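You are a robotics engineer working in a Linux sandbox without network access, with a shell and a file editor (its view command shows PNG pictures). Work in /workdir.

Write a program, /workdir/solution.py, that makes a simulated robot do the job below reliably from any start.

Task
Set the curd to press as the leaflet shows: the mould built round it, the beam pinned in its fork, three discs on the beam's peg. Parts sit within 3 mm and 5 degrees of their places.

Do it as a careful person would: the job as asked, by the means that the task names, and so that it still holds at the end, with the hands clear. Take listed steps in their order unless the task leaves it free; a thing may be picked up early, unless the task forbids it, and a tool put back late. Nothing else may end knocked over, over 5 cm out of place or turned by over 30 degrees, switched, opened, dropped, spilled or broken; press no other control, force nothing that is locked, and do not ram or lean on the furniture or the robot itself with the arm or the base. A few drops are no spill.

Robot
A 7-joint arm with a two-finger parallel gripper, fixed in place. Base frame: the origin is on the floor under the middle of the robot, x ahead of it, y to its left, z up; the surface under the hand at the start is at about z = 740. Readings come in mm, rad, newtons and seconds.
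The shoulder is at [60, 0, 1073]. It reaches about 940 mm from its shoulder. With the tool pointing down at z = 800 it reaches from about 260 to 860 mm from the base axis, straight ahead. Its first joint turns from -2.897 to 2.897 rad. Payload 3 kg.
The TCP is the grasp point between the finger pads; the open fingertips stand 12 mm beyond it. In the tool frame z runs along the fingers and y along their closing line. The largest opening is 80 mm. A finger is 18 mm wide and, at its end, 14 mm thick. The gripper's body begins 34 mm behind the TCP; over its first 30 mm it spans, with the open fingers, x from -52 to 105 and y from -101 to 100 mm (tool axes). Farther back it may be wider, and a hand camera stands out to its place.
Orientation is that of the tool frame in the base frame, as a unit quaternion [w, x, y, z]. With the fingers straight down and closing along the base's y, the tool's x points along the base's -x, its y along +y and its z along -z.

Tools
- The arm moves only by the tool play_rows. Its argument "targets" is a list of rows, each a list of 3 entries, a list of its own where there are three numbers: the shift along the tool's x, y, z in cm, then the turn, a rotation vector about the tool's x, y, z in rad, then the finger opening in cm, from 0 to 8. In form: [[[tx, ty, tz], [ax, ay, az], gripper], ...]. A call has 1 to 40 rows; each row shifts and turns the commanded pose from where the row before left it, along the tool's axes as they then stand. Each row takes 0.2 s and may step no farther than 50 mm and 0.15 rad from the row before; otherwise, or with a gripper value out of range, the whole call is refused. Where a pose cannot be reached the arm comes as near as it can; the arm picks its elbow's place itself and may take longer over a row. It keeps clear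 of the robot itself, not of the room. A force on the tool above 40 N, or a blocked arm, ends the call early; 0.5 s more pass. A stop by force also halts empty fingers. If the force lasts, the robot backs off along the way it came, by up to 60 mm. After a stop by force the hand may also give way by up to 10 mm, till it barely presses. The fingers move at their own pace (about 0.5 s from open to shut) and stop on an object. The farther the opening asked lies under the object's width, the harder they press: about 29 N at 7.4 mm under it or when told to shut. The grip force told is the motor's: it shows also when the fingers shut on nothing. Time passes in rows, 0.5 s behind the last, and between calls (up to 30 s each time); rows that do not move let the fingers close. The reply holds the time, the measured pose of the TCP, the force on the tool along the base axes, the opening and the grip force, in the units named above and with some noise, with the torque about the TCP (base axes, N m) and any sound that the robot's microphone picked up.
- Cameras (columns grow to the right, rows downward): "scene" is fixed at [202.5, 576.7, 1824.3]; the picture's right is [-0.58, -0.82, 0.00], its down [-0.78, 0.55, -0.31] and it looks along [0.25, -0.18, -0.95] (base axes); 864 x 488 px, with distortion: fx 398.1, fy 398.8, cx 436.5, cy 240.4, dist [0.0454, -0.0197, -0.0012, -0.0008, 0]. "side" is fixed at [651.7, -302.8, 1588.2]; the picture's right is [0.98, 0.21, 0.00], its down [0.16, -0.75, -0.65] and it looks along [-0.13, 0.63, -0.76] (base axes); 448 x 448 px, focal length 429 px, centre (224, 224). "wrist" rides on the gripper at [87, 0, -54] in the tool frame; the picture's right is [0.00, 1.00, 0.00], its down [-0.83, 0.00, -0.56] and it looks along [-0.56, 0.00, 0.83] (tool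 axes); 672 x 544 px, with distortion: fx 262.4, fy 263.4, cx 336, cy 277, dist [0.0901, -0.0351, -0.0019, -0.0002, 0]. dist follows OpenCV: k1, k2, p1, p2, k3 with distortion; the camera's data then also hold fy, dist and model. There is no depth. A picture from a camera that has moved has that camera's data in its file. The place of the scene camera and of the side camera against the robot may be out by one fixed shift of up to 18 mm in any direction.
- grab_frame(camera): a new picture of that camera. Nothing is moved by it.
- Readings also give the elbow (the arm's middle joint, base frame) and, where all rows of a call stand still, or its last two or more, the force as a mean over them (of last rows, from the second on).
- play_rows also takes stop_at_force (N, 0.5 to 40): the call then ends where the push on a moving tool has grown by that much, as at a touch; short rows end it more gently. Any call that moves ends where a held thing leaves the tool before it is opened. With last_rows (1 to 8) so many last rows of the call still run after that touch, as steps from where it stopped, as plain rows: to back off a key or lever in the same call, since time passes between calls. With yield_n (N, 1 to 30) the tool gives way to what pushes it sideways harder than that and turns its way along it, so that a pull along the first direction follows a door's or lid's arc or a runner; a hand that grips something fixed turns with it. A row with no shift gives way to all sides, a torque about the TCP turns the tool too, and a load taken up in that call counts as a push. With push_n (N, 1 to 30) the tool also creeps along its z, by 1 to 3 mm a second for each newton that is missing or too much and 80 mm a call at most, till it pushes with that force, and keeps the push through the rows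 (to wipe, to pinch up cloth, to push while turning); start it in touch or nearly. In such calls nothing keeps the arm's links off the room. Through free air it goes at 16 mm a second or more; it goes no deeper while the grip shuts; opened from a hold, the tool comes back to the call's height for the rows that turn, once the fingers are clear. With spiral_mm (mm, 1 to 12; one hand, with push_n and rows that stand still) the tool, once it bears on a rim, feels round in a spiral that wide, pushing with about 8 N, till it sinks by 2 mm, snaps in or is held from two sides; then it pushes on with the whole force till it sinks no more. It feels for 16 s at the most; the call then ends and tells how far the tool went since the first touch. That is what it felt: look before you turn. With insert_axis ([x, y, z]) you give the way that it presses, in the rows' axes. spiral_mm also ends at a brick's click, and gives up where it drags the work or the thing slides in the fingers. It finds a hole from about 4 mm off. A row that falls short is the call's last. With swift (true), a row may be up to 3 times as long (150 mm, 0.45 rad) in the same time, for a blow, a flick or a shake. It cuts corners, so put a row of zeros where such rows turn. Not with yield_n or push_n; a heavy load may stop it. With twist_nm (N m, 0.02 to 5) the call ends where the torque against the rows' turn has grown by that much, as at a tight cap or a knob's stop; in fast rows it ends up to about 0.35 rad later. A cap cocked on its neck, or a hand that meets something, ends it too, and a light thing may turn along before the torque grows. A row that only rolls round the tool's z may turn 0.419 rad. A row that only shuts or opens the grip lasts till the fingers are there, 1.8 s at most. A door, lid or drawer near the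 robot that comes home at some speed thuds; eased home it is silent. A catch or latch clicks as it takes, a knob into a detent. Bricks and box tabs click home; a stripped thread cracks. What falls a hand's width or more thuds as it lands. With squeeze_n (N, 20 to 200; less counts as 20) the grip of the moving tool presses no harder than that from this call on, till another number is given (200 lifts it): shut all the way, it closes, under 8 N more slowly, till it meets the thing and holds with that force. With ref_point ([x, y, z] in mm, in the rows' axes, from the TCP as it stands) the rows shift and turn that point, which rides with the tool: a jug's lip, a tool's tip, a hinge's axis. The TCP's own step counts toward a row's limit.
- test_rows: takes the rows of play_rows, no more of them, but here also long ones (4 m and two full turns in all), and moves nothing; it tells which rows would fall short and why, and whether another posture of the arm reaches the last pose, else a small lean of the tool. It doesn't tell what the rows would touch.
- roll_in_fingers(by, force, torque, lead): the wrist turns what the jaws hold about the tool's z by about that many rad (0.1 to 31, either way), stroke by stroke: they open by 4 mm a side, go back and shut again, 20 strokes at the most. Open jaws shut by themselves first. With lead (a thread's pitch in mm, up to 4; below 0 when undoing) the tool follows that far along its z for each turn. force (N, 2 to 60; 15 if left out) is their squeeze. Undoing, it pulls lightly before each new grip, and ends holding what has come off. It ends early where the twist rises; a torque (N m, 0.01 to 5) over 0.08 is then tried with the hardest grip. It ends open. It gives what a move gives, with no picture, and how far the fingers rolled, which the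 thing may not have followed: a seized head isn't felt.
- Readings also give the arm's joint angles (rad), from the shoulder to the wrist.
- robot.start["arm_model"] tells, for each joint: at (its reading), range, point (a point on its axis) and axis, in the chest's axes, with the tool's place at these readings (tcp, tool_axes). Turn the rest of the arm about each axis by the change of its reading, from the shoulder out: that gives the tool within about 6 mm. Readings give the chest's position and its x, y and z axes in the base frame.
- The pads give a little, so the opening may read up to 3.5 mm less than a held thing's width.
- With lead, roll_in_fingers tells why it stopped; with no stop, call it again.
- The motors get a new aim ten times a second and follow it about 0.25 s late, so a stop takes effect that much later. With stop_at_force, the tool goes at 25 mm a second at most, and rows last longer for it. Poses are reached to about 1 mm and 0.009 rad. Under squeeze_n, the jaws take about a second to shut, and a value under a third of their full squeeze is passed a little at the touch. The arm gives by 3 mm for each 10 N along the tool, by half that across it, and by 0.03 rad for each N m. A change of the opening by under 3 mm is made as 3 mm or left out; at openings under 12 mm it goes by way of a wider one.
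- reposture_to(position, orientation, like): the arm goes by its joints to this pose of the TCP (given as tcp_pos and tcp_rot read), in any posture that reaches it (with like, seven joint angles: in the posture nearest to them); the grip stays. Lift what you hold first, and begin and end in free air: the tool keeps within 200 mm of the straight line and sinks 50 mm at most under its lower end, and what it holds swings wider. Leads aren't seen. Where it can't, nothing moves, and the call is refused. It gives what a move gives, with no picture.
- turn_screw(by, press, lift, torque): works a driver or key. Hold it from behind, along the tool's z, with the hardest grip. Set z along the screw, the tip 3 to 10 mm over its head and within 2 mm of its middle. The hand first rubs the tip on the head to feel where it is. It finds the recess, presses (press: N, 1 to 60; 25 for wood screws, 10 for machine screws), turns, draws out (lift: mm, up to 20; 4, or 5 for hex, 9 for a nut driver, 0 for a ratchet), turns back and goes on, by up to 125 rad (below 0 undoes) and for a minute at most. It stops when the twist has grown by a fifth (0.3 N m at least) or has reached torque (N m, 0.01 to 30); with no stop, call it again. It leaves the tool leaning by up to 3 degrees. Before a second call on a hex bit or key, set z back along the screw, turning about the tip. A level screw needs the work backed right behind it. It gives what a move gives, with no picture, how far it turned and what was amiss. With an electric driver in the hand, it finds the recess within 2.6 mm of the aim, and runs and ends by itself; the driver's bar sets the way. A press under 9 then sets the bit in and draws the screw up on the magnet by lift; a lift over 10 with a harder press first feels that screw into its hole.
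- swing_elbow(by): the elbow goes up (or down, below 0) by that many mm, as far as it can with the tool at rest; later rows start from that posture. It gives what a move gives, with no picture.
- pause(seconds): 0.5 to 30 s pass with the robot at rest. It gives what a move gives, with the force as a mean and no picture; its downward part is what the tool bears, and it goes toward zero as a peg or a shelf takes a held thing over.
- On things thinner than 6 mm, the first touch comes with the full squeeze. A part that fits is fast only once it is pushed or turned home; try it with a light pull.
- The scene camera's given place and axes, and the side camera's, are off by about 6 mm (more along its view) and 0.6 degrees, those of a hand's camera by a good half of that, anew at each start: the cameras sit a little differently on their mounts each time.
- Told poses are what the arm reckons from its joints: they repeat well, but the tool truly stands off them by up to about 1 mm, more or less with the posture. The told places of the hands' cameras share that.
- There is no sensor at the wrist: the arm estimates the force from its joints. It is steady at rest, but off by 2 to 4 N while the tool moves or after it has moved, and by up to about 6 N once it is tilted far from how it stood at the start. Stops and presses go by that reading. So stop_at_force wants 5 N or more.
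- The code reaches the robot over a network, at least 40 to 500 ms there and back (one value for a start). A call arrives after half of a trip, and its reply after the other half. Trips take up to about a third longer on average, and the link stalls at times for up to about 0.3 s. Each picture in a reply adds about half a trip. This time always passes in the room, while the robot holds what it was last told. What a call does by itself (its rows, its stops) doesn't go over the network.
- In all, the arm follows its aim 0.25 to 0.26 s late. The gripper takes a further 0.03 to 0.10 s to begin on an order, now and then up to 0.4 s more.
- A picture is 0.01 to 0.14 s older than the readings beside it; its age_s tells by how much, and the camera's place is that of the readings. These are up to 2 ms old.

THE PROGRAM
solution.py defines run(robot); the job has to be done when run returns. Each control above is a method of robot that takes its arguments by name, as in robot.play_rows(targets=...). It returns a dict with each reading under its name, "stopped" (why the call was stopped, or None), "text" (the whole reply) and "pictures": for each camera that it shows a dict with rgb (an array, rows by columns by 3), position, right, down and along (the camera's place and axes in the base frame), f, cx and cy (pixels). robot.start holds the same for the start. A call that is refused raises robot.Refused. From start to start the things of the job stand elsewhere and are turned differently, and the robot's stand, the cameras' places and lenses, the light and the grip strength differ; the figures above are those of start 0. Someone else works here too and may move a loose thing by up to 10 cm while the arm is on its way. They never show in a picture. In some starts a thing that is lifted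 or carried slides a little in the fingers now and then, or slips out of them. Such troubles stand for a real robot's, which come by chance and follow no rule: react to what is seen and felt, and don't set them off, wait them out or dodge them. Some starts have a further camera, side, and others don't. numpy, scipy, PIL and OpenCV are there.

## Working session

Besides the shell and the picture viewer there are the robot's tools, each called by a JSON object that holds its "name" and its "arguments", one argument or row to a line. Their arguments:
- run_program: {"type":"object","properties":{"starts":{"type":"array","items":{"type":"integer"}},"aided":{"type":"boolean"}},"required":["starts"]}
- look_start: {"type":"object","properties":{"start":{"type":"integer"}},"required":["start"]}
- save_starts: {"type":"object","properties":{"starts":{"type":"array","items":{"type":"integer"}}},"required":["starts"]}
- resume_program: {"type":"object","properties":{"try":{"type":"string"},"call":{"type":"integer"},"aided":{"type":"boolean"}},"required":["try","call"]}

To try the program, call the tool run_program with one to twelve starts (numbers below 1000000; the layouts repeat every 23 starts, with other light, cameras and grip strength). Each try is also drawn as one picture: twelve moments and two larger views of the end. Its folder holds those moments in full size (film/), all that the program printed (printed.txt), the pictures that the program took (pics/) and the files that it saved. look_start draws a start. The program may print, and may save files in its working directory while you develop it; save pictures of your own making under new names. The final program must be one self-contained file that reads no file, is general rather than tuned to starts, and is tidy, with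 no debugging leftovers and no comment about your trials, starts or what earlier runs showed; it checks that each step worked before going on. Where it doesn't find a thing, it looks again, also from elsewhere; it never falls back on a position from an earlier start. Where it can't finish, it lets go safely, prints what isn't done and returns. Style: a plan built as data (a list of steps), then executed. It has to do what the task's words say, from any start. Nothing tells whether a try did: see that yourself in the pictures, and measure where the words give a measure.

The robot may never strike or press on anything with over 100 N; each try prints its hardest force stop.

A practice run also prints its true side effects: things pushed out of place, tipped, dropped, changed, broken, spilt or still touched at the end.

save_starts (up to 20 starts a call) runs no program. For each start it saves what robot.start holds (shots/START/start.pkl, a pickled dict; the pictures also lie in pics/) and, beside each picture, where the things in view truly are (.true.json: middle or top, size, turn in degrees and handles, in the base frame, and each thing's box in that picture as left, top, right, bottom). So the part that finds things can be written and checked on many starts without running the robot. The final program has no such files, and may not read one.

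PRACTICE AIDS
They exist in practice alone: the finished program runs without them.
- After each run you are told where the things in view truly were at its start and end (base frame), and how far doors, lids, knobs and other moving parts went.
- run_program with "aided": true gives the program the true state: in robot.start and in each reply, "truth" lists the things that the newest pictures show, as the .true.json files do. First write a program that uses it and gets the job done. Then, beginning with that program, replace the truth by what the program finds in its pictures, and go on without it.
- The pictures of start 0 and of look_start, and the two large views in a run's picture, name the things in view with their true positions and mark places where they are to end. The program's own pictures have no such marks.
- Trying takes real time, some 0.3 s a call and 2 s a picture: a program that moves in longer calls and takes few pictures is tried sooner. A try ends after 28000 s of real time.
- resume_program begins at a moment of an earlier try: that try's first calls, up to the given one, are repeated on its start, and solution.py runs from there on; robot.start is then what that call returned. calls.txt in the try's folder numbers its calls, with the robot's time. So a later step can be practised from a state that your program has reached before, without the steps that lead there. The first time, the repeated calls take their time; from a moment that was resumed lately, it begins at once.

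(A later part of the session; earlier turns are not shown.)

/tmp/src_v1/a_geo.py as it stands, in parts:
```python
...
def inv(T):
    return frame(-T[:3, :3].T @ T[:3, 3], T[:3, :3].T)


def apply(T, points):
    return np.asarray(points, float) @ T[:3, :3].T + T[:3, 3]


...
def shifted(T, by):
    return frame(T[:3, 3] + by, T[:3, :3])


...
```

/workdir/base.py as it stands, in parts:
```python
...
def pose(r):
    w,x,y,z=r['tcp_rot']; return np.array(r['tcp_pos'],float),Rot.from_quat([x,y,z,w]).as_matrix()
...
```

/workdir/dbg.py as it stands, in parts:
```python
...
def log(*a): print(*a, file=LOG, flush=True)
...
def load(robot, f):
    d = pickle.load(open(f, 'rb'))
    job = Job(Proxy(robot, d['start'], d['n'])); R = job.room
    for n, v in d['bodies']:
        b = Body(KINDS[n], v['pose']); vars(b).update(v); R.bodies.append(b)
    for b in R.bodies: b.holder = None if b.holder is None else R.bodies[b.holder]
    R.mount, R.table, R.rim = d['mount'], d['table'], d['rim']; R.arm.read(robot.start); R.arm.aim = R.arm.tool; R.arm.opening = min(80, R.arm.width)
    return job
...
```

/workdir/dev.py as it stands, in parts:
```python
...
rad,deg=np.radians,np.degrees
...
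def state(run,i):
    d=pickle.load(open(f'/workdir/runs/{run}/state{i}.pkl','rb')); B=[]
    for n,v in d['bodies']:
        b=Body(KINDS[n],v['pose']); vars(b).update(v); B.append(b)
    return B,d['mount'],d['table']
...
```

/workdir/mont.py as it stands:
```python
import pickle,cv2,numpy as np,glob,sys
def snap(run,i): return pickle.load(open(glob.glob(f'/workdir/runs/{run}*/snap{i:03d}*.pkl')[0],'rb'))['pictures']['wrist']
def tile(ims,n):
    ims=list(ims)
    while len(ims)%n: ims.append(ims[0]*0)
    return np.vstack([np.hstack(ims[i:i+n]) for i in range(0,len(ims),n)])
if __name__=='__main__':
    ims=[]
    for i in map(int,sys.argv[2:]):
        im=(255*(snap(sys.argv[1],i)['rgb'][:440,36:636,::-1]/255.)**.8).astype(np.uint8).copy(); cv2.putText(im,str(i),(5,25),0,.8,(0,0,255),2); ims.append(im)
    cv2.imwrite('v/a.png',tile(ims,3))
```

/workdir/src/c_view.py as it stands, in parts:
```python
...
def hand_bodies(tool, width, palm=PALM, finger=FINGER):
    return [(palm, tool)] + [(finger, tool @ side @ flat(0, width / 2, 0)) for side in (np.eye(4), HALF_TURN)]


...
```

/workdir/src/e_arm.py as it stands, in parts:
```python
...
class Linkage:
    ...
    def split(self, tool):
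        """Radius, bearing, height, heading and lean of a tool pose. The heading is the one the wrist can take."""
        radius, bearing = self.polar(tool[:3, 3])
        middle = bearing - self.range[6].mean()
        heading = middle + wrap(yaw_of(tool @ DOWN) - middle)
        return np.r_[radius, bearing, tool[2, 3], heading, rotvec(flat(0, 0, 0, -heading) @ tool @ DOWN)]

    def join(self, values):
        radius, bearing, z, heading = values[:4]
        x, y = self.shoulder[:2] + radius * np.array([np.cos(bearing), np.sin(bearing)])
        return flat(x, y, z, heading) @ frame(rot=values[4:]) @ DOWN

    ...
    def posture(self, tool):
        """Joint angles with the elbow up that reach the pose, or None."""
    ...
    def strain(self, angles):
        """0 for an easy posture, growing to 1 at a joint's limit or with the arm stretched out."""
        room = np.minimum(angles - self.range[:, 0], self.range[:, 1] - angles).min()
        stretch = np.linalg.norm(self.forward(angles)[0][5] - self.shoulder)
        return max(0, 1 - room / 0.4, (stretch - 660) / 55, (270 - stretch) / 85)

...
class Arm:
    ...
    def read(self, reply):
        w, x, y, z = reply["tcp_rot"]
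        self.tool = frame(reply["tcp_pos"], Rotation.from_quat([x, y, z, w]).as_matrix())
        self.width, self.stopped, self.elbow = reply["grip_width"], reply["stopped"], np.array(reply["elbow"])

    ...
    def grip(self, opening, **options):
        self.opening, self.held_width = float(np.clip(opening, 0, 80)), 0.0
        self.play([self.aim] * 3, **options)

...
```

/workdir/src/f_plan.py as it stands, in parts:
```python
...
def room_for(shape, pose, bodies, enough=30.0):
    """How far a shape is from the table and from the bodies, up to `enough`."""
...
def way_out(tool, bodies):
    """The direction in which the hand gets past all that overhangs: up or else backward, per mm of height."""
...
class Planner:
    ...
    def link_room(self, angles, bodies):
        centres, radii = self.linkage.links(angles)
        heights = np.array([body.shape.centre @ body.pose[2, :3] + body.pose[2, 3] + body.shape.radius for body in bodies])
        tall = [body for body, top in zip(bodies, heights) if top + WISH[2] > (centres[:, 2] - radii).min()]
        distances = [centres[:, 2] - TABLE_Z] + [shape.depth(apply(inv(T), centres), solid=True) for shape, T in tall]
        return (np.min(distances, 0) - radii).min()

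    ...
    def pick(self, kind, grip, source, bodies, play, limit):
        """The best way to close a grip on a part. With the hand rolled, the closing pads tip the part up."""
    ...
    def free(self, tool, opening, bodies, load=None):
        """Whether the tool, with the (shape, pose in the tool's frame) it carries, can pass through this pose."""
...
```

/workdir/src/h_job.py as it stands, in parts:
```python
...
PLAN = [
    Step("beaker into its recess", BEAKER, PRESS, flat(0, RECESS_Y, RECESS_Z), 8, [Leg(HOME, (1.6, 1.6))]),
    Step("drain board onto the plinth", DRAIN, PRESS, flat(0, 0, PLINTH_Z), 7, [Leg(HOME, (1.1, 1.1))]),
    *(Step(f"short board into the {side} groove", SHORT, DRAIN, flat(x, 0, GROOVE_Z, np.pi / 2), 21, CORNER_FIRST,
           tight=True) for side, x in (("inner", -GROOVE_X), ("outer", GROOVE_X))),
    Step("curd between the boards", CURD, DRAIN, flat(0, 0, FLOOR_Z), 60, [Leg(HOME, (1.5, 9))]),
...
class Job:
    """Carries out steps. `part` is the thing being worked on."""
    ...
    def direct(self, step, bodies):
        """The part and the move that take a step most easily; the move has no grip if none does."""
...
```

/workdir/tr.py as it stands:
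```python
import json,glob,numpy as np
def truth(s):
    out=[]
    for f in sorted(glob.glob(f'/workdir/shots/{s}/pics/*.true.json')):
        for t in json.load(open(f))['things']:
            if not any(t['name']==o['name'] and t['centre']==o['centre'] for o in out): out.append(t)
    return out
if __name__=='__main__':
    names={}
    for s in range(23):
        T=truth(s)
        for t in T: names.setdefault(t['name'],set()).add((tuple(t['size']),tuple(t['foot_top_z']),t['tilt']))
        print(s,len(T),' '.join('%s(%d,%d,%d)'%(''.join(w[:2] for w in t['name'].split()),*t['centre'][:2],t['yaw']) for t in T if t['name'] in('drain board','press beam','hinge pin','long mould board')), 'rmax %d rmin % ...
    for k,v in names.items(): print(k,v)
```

```bash
cd /workdir; echo ==4; grep -v '^   #' runs/017_start4/log.txt | grep -v TRUTH | cut -c1-150 | awk '/feel False/{n++; if(n<=3||n%10==0)print; next}{n=0;print}' | grep -v '>measure\|>take\|>set_down\|>let_go\|>inspect' | head -150
```

```text
==4
 >in_the_way
 <in_the_way []
STEP 0 beaker into its recess after call 29
 direct cost 0.0 grip [ 0.  0. 38.] lean -0 open 61.0
 <measure [494.2 314.3 739.8 yaw 30.4 tilt 0.0] ev 0.90
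 <measure [494.0 314.0 739.9 yaw 30.5 tilt 0.0] ev 0.93
 check_hand 0.35 change (0.0 -0.2 -0.3 | -0.0 0.0 0.0) skew@tool (-0.0 0.2 0.2 | 0.0 0.1 0.0)
  feel True part [-0.4 -93.1 6.4 yaw 105.1 tilt 0.3]
 <inspect True score 0.83 miss (0.7 -0.5 -0.1 | 0.2 -0.0 0.1) inB [0.8 -93.4 6.0 yaw 105.1 tilt 0.0]
STEP 1 drain board onto the plinth after call 52
 direct cost 3.1 grip [ 0.   52.   28.69] lean 25 open 16.0
 <measure [238.3 785.4 740.4 yaw 56.0 tilt 0.0] ev 0.92
 <measure [238.3 785.4 740.6 yaw 56.0 tilt 0.0] ev 0.85
 check_hand 0.89 change (-0.4 0.1 0.5 | 0.1 0.1 0.0) skew@tool (0.1 0.3 -0.0 | -0.0 -0.0 0.0)
  feel False part [0.2 0.4 62.8 yaw 0.1 tilt 0.2]
  feel True part [0.4 -0.3 55.8 yaw 0.1 tilt 0.2]
 <inspect True score 0.94 miss (0.5 -0.4 0.3 | -0.0 0.1 0.0) inB [0.7 0.1 56.0 yaw 0.0 tilt 0.0]
STEP 2 short board into the inner groove after call 80
 direct cost 0.9 grip [-32.     0.    55.89] lean 25 open 18.0
 <measure [121.3 633.8 746.1 yaw -130.7 tilt 0.0] ev 0.91
 <measure [121.5 634.1 746.1 yaw -130.6 tilt 0.0] ev 0.88
 check_hand 0.77 change (0.1 0.0 0.2 | 0.0 -0.0 -0.0) skew@tool (0.6 0.3 -0.5 | -0.0 0.1 0.0)
  feel False part [-48.2 -2.2 72.3 yaw -90.1 tilt 5.3]
  feel False part [-48.2 -1.9 72.4 yaw -90.1 tilt 5.3]
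  feel True part [-48.5 -1.7 68.9 yaw -89.8 tilt 5.2]
  feel True part [-49.0 1.4 68.6 yaw -89.7 tilt 5.6]
  feel True part [-48.6 2.0 63.4 yaw -90.0 tilt 0.3]
  feel True part [-48.5 1.9 61.4 yaw -89.9 tilt 0.2]
 <inspect True score 0.75 miss (0.6 0.2 0.5 | 0.3 0.1 -0.0) inB [-48.3 0.1 61.5 yaw -90.0 tilt 0.0]
STEP 3 short board into the outer groove after call 113
 direct cost 0.0 grip [18.  0. 53.] lean -0 open 18.0
 <measure [150.4 609.0 746.1 yaw -130.5 tilt 0.0] ev 0.90
 <measure [150.5 609.1 746.1 yaw -130.5 tilt 0.0] ev 0.80
 check_hand 0.85 change (0.1 0.1 -0.1 | -0.0 -0.1 -0.0) skew@tool (-0.6 0.1 -0.5 | -0.1 -0.1 0.1)
  feel False part [48.9 1.8 71.4 yaw -89.9 tilt 5.1]
  feel False part [49.9 2.3 71.5 yaw -89.9 tilt 5.0]
  feel False part [49.4 1.4 71.5 yaw -89.9 tilt 5.3]
  feel True part [48.5 2.2 68.8 yaw -89.9 tilt 5.3]
  feel False part [48.3 -0.6 69.5 yaw -89.9 tilt 5.8]
  feel True part [48.5 -1.3 63.9 yaw -89.8 tilt 0.1]
  feel True part [48.3 -1.2 61.7 yaw -89.8 tilt 0.1]
 <inspect True score 0.85 miss (0.2 0.4 0.2 | 0.0 -0.1 0.1) inB [49.7 0.1 61.5 yaw -90.0 tilt 0.0]
STEP 4 curd between the boards after call 154
 direct cost 0.1 grip [ 0.  0. 28.] lean -0 open 60.0
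 <measure [674.8 418.2 740.0 yaw 74.1 tilt 0.0] ev 0.92
 <measure [674.8 418.1 740.0 yaw 74.1 tilt 0.0] ev 0.92
 check_hand 0.80 change (0.2 0.0 0.0 | -0.0 -0.0 -0.0) skew@tool (0.3 0.2 -0.3 | 0.1 0.1 0.0)
  feel True part [1.2 -0.1 68.7 yaw 179.9 tilt 0.2]
 <inspect True score 0.82 miss (1.6 -0.3 0.2 | 0.1 -0.9 -0.4) inB [2.2 1.3 68.4 yaw 179.6 tilt 0.0]
STEP 5 long board onto the far slots after call 178
 direct cost 0.1 grip [ 0.   0.  58.5] lean -0 open 18.0
 <measure [94.0 658.4 746.2 yaw 49.6 tilt 0.0] ev 0.98
 <measure [93.8 658.0 746.2 yaw 49.6 tilt 0.0] ev 0.98
 check_hand 0.72 change (0.1 0.1 0.1 | -0.0 -0.0 -0.0) skew@tool (0.7 0.3 -0.4 | -0.0 0.1 0.1)
  feel True part [-2.3 32.6 119.5 yaw 179.9 tilt 3.4]
  feel True part [0.1 32.5 106.6 yaw 179.9 tilt 3.4]
  feel False part [-0.8 32.1 92.2 yaw 179.9 tilt 3.4]
  feel True part [0.1 32.3 90.8 yaw 179.9 tilt 3.5]
  feel True part [-0.2 32.6 85.9 yaw 179.9 tilt 0.3]
  feel True part [0.2 32.4 68.5 yaw -180.0 tilt 0.3]
 <inspect True score 0.94 miss (0.9 0.1 0.6 | 0.0 -0.3 0.1) inB [0.7 32.1 68.4 yaw -180.0 tilt 0.0]
STEP 6 long board onto the near slots after call 209
 direct cost 0.1 grip [ 0.   0.  58.5] lean -0 open 18.0
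 <measure [64.4 682.4 746.2 yaw 49.6 tilt 0.0] ev 0.95
 <measure [64.7 682.8 746.2 yaw 49.6 tilt 0.0] ev 0.92
 check_hand 0.69 change (0.1 0.1 0.1 | 0.0 0.0 -0.0) skew@tool (-0.6 0.2 -1.3 | 0.0 -0.2 -0.0)
  feel True part [-1.7 -31.7 119.5 yaw -179.8 tilt 3.6]
  feel False part [-0.6 -32.2 106.8 yaw -179.8 tilt 3.5]
 check_hand 0.69 change (0.1 -0.0 0.0 | -0.0 0.0 -0.0) skew@tool (-0.5 -0.1 -1.1 | 0.1 -0.1 -0.1)
  feel True part [-0.4 -31.7 119.1 yaw -179.8 tilt 3.5]
  feel False part [0.5 -32.4 111.2 yaw -179.8 tilt 3.4]
 check_hand 0.67 change (0.1 0.0 0.0 | -0.0 0.0 0.0) skew@tool (-0.5 -0.2 -1.2 | 0.2 -0.1 -0.0)
  feel True part [-0.2 -32.3 117.6 yaw -179.8 tilt 3.4]
  feel True part [1.1 -32.5 106.4 yaw -179.8 tilt 3.4]
  feel False part [0.6 -32.3 93.7 yaw -179.8 tilt 3.3]
  feel True part [0.4 -32.2 91.3 yaw -179.9 tilt 3.3]
  feel True part [0.2 -32.2 86.4 yaw -179.9 tilt 0.3]
  feel True part [0.0 -32.2 67.7 yaw -179.9 tilt 0.5]
 <inspect True score 0.87 miss (0.6 0.1 0.1 | 0.1 -0.2 0.0) inB [0.7 -31.9 68.4 yaw -180.0 tilt 0.0]
STEP 7 pressing board onto the curd after call 257
 direct cost 0.1 grip [ 0.  0. 27.] lean 0 open 38.0
 <measure [525.1 137.5 739.8 yaw 26.7 tilt 0.0] ev 0.86
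 <measure [525.2 137.5 739.6 yaw 26.7 tilt 0.0] ev 0.73
 check_hand 0.71 change (0.4 -0.0 0.2 | 0.0 -0.0 -0.0) skew@tool (-0.4 -0.3 -0.5 | 0.1 -0.1 0.0)
 check_hand 0.77 change (0.2 0.0 -0.1 | 0.0 -0.0 -0.0) skew@tool (-0.3 -0.3 -0.6 | 0.1 -0.1 0.0)
  feel True part [1.0 0.5 111.4 yaw -179.8 tilt 0.2]
 <inspect True score 0.87 miss (1.0 -0.0 -0.8 | -0.1 0.1 0.6) inB [1.4 0.8 112.4 yaw -179.3 tilt 0.0]
STEP 8 pressing peg into its socket after call 282
 direct cost 0.0 grip [ 0.  0. 34.] lean -0 open 31.6
 <measure [607.7 111.2 740.0 yaw 15.0 tilt 0.0] ev 0.86
 TROUBLE the pressing peg is not where it was
 >find pressing peg 
 <find [574.9 184.4 750.9 yaw -66.0 tilt 90.0]
 direct cost 2.5 grip [-6.11  0.   33.  ] lean 21 open 31.6
 <measure [575.0 185.1 750.9 yaw -67.0 tilt 90.0] ev 0.86
 <measure [574.8 185.1 750.8 yaw -66.3 tilt 90.0] ev 0.76
 check_hand 0.00 change (0.3 0.0 0.2 | -0.0 0.0 0.0) skew@tool (-0.3 -0.2 -0.6 | 0.0 0.0 0.0)
 check_hand 0.00 change (0.2 0.0 0.2 | 0.0 0.0 -0.0) skew@tool (-0.2 -0.2 -0.5 | 0.0 0.0 0.0)
  feel True part [1.8 1.1 130.0 yaw -179.3 tilt 0.2]
 <inspect True score 0.57 miss (0.6 -0.3 -0.1 | -0.0 -0.4 0.1) inB [1.4 0.8 129.9 yaw -179.3 tilt 0.0]
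STEP 9 beam into the fork after call 326
 direct cost 0.1 grip [-85.   0.  16.] lean 0 open 26.0
 <measure [247.0 369.9 740.0 yaw -44.6 tilt 0.0] ev 1.00
 <measure [247.0 369.9 740.0 yaw -44.6 tilt 0.0] ev 0.87
 check_hand 0.62 change (-0.0 0.1 0.2 | 0.0 0.0 0.0) skew@tool (-0.1 -0.2 -0.2 | 0.0 -0.1 -0.0)
  feel False part [-15.4 1.1 195.0 yaw 0.3 tilt 0.5]
  feel True part [-15.1 -0.0 193.0 yaw 0.2 tilt 0.2]
  feel True part [-15.9 -0.3 173.1 yaw 0.2 tilt 0.3]
 <inspect True score 0.96 miss (-0.7 0.3 0.1 | 0.0 0.1 0.1) inB [-15.9 0.1 172.8 yaw 0.1 tilt 0.0]
STEP 10 hinge pin through fork and beam after call 358
 direct cost 0.4 grip [  0.  -14.    4.5] lean 0 open 28.8
 <measure [581.8 224.3 762.0 yaw -60.6 tilt 0.0] ev 0.83
 <measure [581.8 224.1 762.0 yaw -60.5 tilt 0.0] ev 0.86
 check_hand 0.36 change (0.0 0.0 0.1 | -0.0 0.0 -0.0) skew@tool (0.1 0.2 -0.3 | -0.1 0.1 0.0)
  feel True part [-161.0 -42.1 183.8 yaw 0.2 tilt 0.2]
  feel True part [-160.7 -20.0 183.5 yaw 0.2 tilt 0.5]
 <inspect True score 0.76 miss (-1.1 -0.9 -0.6 | 0.2 -0.2 -0.4) inB [-160.2 -20.3 184.3 yaw 0.0 tilt 0.0]
STEP 11 disc 1 onto the beam's peg after call 383
 direct cost 1.2 grip [ 0.    0.   17.28] lean 35 open 63.0
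 <measure [578.1 499.3 740.2 yaw 135.1 tilt 0.0] ev 0.87
 <measure [578.1 499.4 740.2 yaw 135.1 tilt 0.0] ev 0.68
 check_hand 0.33 change (0.3 -0.1 0.4 | 0.0 -0.0 0.0) skew@tool (0.4 0.4 -0.4 | -0.1 0.0 0.1)
  feel True part [124.6 2.8 193.0 yaw -120.1 tilt 0.1]
 <inspect True score 0.83 miss (1.3 0.5 -1.3 | 0.5 0.6 -0.3) inB [124.1 0.4 194.6 yaw -119.9 tilt 0.0]
STEP 12 disc 2 onto the beam's peg after call 410
 direct cost 0.4 grip [ 0.  0. 14.] lean 0 open 63.0
 <measure [707.4 293.7 740.0 yaw 30.0 tilt 0.0] ev 0.86
 <measure [707.4 293.8 740.0 yaw 30.0 tilt 0.0] ev 0.83
 check_hand 0.68 change (0.4 -0.1 0.5 | -0.0 -0.0 0.0) skew@tool (-1.8 0.1 0.2 | -0.0 -0.1 -0.1)
 check_hand 0.78 change (0.3 0.1 0.0 | 0.0 -0.0 0.0) skew@tool (-1.9 0.1 0.3 | 0.0 -0.1 -0.1)
  feel True part [124.1 1.0 204.9 yaw 90.1 tilt 0.3]
 <inspect True score 0.70 miss (1.5 -0.2 -1.6 | 0.5 0.4 -0.1) inB [124.1 0.4 206.6 yaw 90.1 tilt 0.0]
STEP 13 disc 3 onto the beam's peg after call 436
 direct cost 1.2 grip [ 0.    0.   17.28] lean 35 open 63.0
 TROUBLE there is no free way for the arm
 >find disc 
 <find [550.9 390.8 740.1 yaw -0.0 tilt 0.0]
 direct cost 1.1 grip [ 0.    0.   17.28] lean 35 open 63.0
 TROUBLE there is no free way for the arm
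 >find disc 
 <find [550.9 390.8 740.1 yaw -0.0 tilt 0.0]
 direct cost 1.1 grip [ 0.    0.   17.28] lean 35 open 63.0
 TROUBLE there is no free way for the arm
 >find disc 
 <find [550.9 390.8 740.1 yaw -0.0 tilt 0.0]
 direct cost 1.1 grip [ 0.    0.   17.28] lean 35 open 63.0
 TROUBLE there is no free way for the arm
 >find disc 
 <find [550.7 390.6 740.1 yaw -0.0 tilt 0.0]
 direct cost 1.1 grip [ 0.    0.   17.28] lean 35 open 63.0
```

```bash
cd /workdir; sed -n '/STEP 7 /,/STEP 8 /p' runs/017_start1/log.txt | cut -c1-190 | awk '/picture|TRUTH|check_hand|TROUBLE|>take|measure|set_down/{print} NR<40 && /play/{print}' | head -90
```

```text
 >take pressing board 
   #248 t569 play 24  -> [755.3 -92.8 853.5] F[-0.2 -1.   3.1] w80.0 g0 
   #250 t572 play 3  -> [755.2 -92.8 853.5] F[-1.6 -0.4  0. ] w38.1 g0 
   #251 t573 play 2  -> [754.1 -93.9 853.5] F[-1.6 -0.3  0.1] w38.1 g0 
   #252 picture 59
    TRUTH clamp disc [1092.0, -322.0, 749.0] -45.0 0
 >measure pressing board 
 <measure [754.3 -94.4 739.7 yaw 14.7 tilt 0.0] ev 0.94
   #253 t575 play 4  -> [754.5 -94.5 793.5] F[-2.1 -0.9  1.3] w38.1 g0 
   #254 picture 60
 >measure pressing board 
 <measure [754.4 -94.6 739.6 yaw 14.7 tilt 0.0] ev 0.83
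   #255 t577 play 2  -> [754.3 -94.7 787.5] F[-0.4 -0.8  2.4] w38.1 g0 
   #256 t579 play 7 {'stop_at_force': 7.0} -> [754.6 -94.3 766.8] F[-0.3 -0.9  0.8] w38.1 g0 
   #257 t580 play 3 {'squeeze_n': 200} -> [754.6 -94.3 766.7] F[-0.3 -0.2  1.8] w28.2 g40 
   #258 t582 play 6  -> [754.5 -94.7 786.4] F[ 0.   0.9 -0.1] w28.2 g40 
 >set_down   
   #259 t589 play 29  -> [534.2 214.9 920.8] F[-0.7 -0.8  1.3] w28.2 g40 
   #261 t591 play 2  -> [534.  214.9 905.3] F[-0.9  0.4  1. ] w28.2 g40 
   #262 picture 61
    TRUTH pressing board [533.0, 214.0, 894.0] -45.0 1
 check_hand 0.47 change (-0.1 0.1 -0.0 | -0.0 0.0 0.0) skew@tool (-1.2 -0.3 -0.5 | 0.0 -0.1 0.0)
   #263 t593 play 2  -> [535.3 215.7 900.9] F[-1.1 -1.2  0.8] w28.2 g40 
   #264 t594 play 2  -> [535.1 214.5 899.7] F[-0.1 -0.1  0.6] w28.2 g40 
   #265 t595 play 2  -> [535.1 214.5 899.8] F[-0.1 -0.1  0.6] w28.2 g39 
   #266 t596 play 2  -> [535.2 215.6 900.3] F[ 0.5 -0.6  0.5] w28.2 g40 
   #267 t599 play 24 {'stop_at_force': 6.0} -> [535.1 216.2 894. ] F[-0.7 -0.4  0.7] w28.2 g40 stopped in row 9: F 
   #268 t601 play 18 {'stop_at_force': 6.0} -> [535.2 215.9 892.6] F[-0.3 -0.5  2.4] w28.2 g40 stopped in row 5: F 
   #269 t604 play 17 {'stop_at_force': 6.0} -> [535.8 215.5 887.5] F[-0.1 -1.3  2.8] w28.2 g40 stopped in row 11: F 
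   #270 t605 play 11 {'stop_at_force': 6.0} -> [535.5 216.1 887.6] F[-0.2 -1.2  2.2] w28.2 g40 stopped in row 4: F 
   #271 t607 play 3  -> [534.1 215.2 889.8] F[-1.2 -0.9 -1.2] w28.2 g40 
   #272 t609 play 14 {'stop_at_force': 6.0} -> [534.7 214.7 887.8] F[ 0.3 -1.1  1.3] w28.2 g40 stopped in row 6: F 
   #273 t610 play 12 {'stop_at_force': 6.0} -> [534.5 215.1 887.7] F[-1.8  0.2  1.9] w28.2 g40 stopped in row 5: F 
   #349 picture 62
 check_hand 0.37 change (-0.3 -0.0 -0.2 | -0.0 0.0 0.0) skew@tool (-1.5 0.4 -0.4 | 0.1 -0.0 0.0)
   #431 picture 63
    TRUTH drain board [527.0, 207.0, 808.0] -45.0 0
    TRUTH short mould board [569.0, 180.0, 836.0] 45.0 0
    TRUTH long mould board [558.0, 237.0, 839.0] -45.0 0
    TRUTH pressing board [532.0, 212.0, 895.0] -45.0 19
 check_hand 0.35 change (0.0 -0.1 0.0 | 0.0 0.0 -0.0) skew@tool (-1.4 0.3 -0.4 | 0.1 -0.0 -0.1)
 TROUBLE the pressing board does not go in
 >set_down   
   #515 picture 64
    TRUTH curd bundle [536.0, 216.0, 831.0] 135.0 0
    TRUTH pressing board [352.0, 519.0, 773.0] -30.0 19
 check_hand 0.34 change (0.9 0.1 0.5 | 0.0 3.4 -0.0) skew@tool (0.0 0.0 0.0 | 0.0 0.0 0.0)
   #521 picture 65
 check_hand 0.34 change (0.1 0.0 0.0 | 0.0 -0.0 -0.0) skew@tool (0.0 0.0 0.0 | 0.0 0.0 0.0)
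   #527 picture 66
 check_hand 0.37 change (-1.6 -0.0 1.0 | -0.0 4.8 0.0) skew@tool (0.0 0.0 0.0 | 0.0 0.0 0.0)
   #529 picture 67
    TRUTH pressing board [351.0, 517.0, 769.0] -30.0 10
 check_hand 0.58 change (7.2 -0.2 -1.7 | -0.0 7.5 0.0) skew@tool (0.0 0.0 0.0 | 0.0 0.0 0.0)
   #531 picture 68
    TRUTH pressing board [354.0, 521.0, 769.0] -30.0 2
 check_hand 0.65 change (0.0 0.0 -0.0 | -0.0 0.0 0.0) skew@tool (0.0 0.0 0.0 | 0.0 0.0 0.0)
 >take pressing board 
   #541 picture 69
    TRUTH pressing board [354.0, 521.0, 755.0] -30.0 0
 >measure pressing board 
 <measure [354.8 521.1 739.0 yaw 150.2 tilt 0.1] ev 0.94
   #543 picture 70
 >measure pressing board 
 <measure [354.9 521.1 739.2 yaw 150.2 tilt 0.1] ev 0.79
 >set_down   
   #550 picture 71
 check_hand 0.82 change (0.1 0.3 -0.2 | -0.0 0.0 0.0) skew@tool (-0.8 0.4 -0.4 | 0.1 0.1 -0.0)
   #556 picture 72
    TRUTH pressing board [535.0, 215.0, 868.0] -45.0 0
   #558 picture 73
   #560 picture 74
```

```bash
cd /workdir; cat > t_state.py <<'EOF'
from dev import *
class FakeRobot:
    def __init__(s,start): s.start=start
def job_at(run,i):
    d=pickle.load(open(f'/workdir/runs/{run}/state{i}.pkl','rb'))
    J=Job(FakeRobot(d['start'])); R=J.room; R.bodies,R.mount,R.table=state(run,i); R.rim=d['rim']
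    for b in R.bodies: b.holder=None if b.holder is None else R.bodies[b.holder]
    return J
def desc(m): return 'inf' if m.grip is None else '%.1f(l%d %s)'%(m.cost,round(deg(np.arcsin(m.pick[2,0]))),m.grip.pose[:3,3].round().astype(int))
if __name__=='__main__':
  for run in ('017_start4','017_start1'):
    J=job_at(run,13); R=J.room; P=J.planner
    b,m=J.direct(PLAN[13],R.bodies); way=way_out(m.pick,R.bodies); print(run,desc(m),way,apply(inv(R.bodies[0].pose),b.pose[:3,3]).round(), R.arm.linkage.split(m.pick))
    for h in (60,100,150,200,250):
        T=shifted(m.pick,way*h); a=P.linkage.posture(T)
        print(h,T[:3,3].round(),P.free(T,80,R.bodies),[round(room_for(s,Q,R.bodies),1) for s,Q in hand_bodies(T,80)],a is not None and (P.linkage.strain(a),P.link_room(a,R.bodies)))
EOF
./py t_state.py
```

```text
017_start4 1.2(l35 [ 0  0 17]) [ 0.67638425 -0.18139328  1.        ] [187.  35.  -0.] [627.05421871   0.67273377 757.27901783  -0.26198993   0.00001561   0.61091726  -0.        ]
60 [591. 380. 817.] True [np.float64(29.5), 30.0, 30.0] (0, np.float64(94.42807396133588))
100 [618. 373. 857.] True [30.0, 30.0, 30.0] (np.float64(0.30496868137213573), np.float64(141.75525345008163))
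150 [652. 364. 907.] True [30.0, 30.0, 30.0] (np.float64(0.7908933291786298), np.float64(190.35727261362067))
200 [686. 354. 957.] False [30.0, 30.0, 30.0] False
250 [ 720.  345. 1007.] False [30.0, 30.0, 30.0] False
017_start1 1.3(l35 [ 0  0 17]) [ 0.67636283 -0.18111923  1.        ] [166.  46.   0.] [637.92162295   0.20499303 757.43035383  -0.26164939  -0.00000245   0.61085578  -0.        ]
60 [725. 119. 817.] True [np.float64(19.4), 30.0, 30.0] (np.float64(0.9380711408147611), np.float64(70.48543209944019))
100 [752. 112. 857.] False [30.0, 30.0, 30.0] False
150 [786. 103. 907.] False [30.0, 30.0, 30.0] False
200 [820.  94. 957.] False [30.0, 30.0, 30.0] False
250 [ 854.   85. 1007.] False [30.0, 30.0, 30.0] False
```

```bash
cd /workdir; cat > t_stops.py <<'EOF'
import re,sys,glob
for f in sorted(glob.glob('runs/%s_start*/log.txt'%sys.argv[1])):
    L=open(f).read().split('\n'); step=''; prev=None; n=0; out=[]
    for l in L:
        if l.startswith('STEP'): step=l[:22]
        m=re.match(r"   #(\d+) t\d+ play (\d+) (\{.*\})? *-> \[(.*?)\] F\[(.*?)\].*?g\d+ ?(.*)",l)
        if m:
            p=[float(x) for x in m[4].split()]; F=[float(x) for x in m[5].split()]; saf='stop_at' in (m[3] or '')
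            n+=saf
            if saf and prev and prev[0] and prev[2] and sum((a-b)**2 for a,b in zip(p,prev[1]))**.5>0.7: out.append('%s #%s first %s F%s then %.1f more %s'%(step,m[1],prev[3][:18],prev[4],sum((a-b)**2 for a,b in zip(p,prev[1]))**.5,m[6][:18]))
            prev=(saf,p,bool(m[6]),m[6],F)
        elif 'feel' in l: prev=None
    print(f,n); print('\n'.join(out[:22]))
EOF
./py t_stops.py 017
```

```text
runs/017_start1/log.txt 231
STEP 0 beaker into its #46 first stopped in row 9:  F[-1.1, 0.6, -0.3] then 5.1 more stopped in row 8: 
STEP 5 long board onto #206 first stopped in row 16: F[-0.2, 1.8, 0.6] then 3.6 more 
STEP 7 pressing board  #268 first stopped in row 9:  F[-0.7, -0.4, 0.7] then 1.4 more stopped in row 5: 
STEP 7 pressing board  #269 first stopped in row 5:  F[-0.3, -0.5, 2.4] then 5.2 more stopped in row 11:
STEP 7 pressing board  #318 first stopped in row 7:  F[0.1, 1.3, 1.3] then 0.8 more stopped in row 3: 
STEP 7 pressing board  #361 first stopped in row 6:  F[-1.8, -0.8, 0.9] then 0.8 more stopped in row 5: 
STEP 7 pressing board  #476 first stopped in row 8:  F[-0.7, -0.3, 2.5] then 0.7 more stopped in row 4: 
runs/017_start14/log.txt 118
STEP 1 drain board ont #113 first stopped in row 4:  F[-0.2, -1.6, -1.2] then 1.8 more stopped in row 4: 
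STEP 6 long board onto #291 first stopped in row 6:  F[0.4, 0.2, 2.0] then 9.7 more 
STEP 7 pressing board  #341 first stopped in row 7:  F[0.0, 0.5, 3.2] then 0.8 more stopped in row 5: 
STEP 7 pressing board  #342 first stopped in row 5:  F[-0.4, 0.2, 3.0] then 1.2 more stopped in row 5: 
STEP 7 pressing board  #343 first stopped in row 5:  F[-0.1, -0.3, -0.2] then 14.0 more stopped in row 17:
runs/017_start4/log.txt 72
STEP 6 long board onto #242 first stopped in row 13: F[-0.2, -0.6, -0.6] then 2.9 more 
STEP 6 long board onto #244 first stopped in row 11: F[-1.0, -0.9, -0.4] then 5.3 more stopped in row 10:
STEP 9 beam into the f #345 first stopped in row 11: F[-0.5, 0.0, -0.6] then 4.3 more stopped in row 9: 
STEP 9 beam into the f #346 first stopped in row 9:  F[0.1, -0.5, -0.9] then 0.9 more 
runs/017_start9/log.txt 89
STEP 2 short board int #127 first stopped in row 17: F[0.7, 1.9, -0.1] then 5.9 more 
STEP 5 long board onto #237 first stopped in row 8:  F[1.0, -0.8, 0.2] then 0.7 more stopped in row 4: 
STEP 5 long board onto #241 first stopped in row 7:  F[0.1, 0.6, 0.6] then 0.8 more stopped in row 6: 
STEP 5 long board onto #242 first stopped in row 6:  F[0.3, 0.6, 0.3] then 0.8 more stopped in row 4: 
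STEP 5 long board onto #249 first stopped in row 7:  F[-0.8, -1.0, 0.0] then 1.0 more stopped in row 5: 
STEP 5 long board onto #250 first stopped in row 5:  F[0.7, -0.2, -0.3] then 1.1 more stopped in row 4: 
STEP 5 long board onto #251 first stopped in row 4:  F[-0.3, 1.0, 0.2] then 0.8 more stopped in row 5: 
STEP 5 long board onto #258 first stopped in row 7:  F[-0.2, -0.9, 1.1] then 1.0 more stopped in row 6: 
STEP 5 long board onto #275 first stopped in row 11: F[0.4, -0.3, 0.4] then 3.9 more 
STEP 5 long board onto #305 first stopped in row 4:  F[-0.1, 0.4, 0.8] then 1.1 more stopped in row 5: 
STEP 5 long board onto #306 first stopped in row 5:  F[0.1, 0.1, 0.3] then 1.1 more stopped in row 4: 
STEP 5 long board onto #307 first stopped in row 4:  F[-0.9, -0.2, 1.2] then 0.9 more stopped in row 5: 
```

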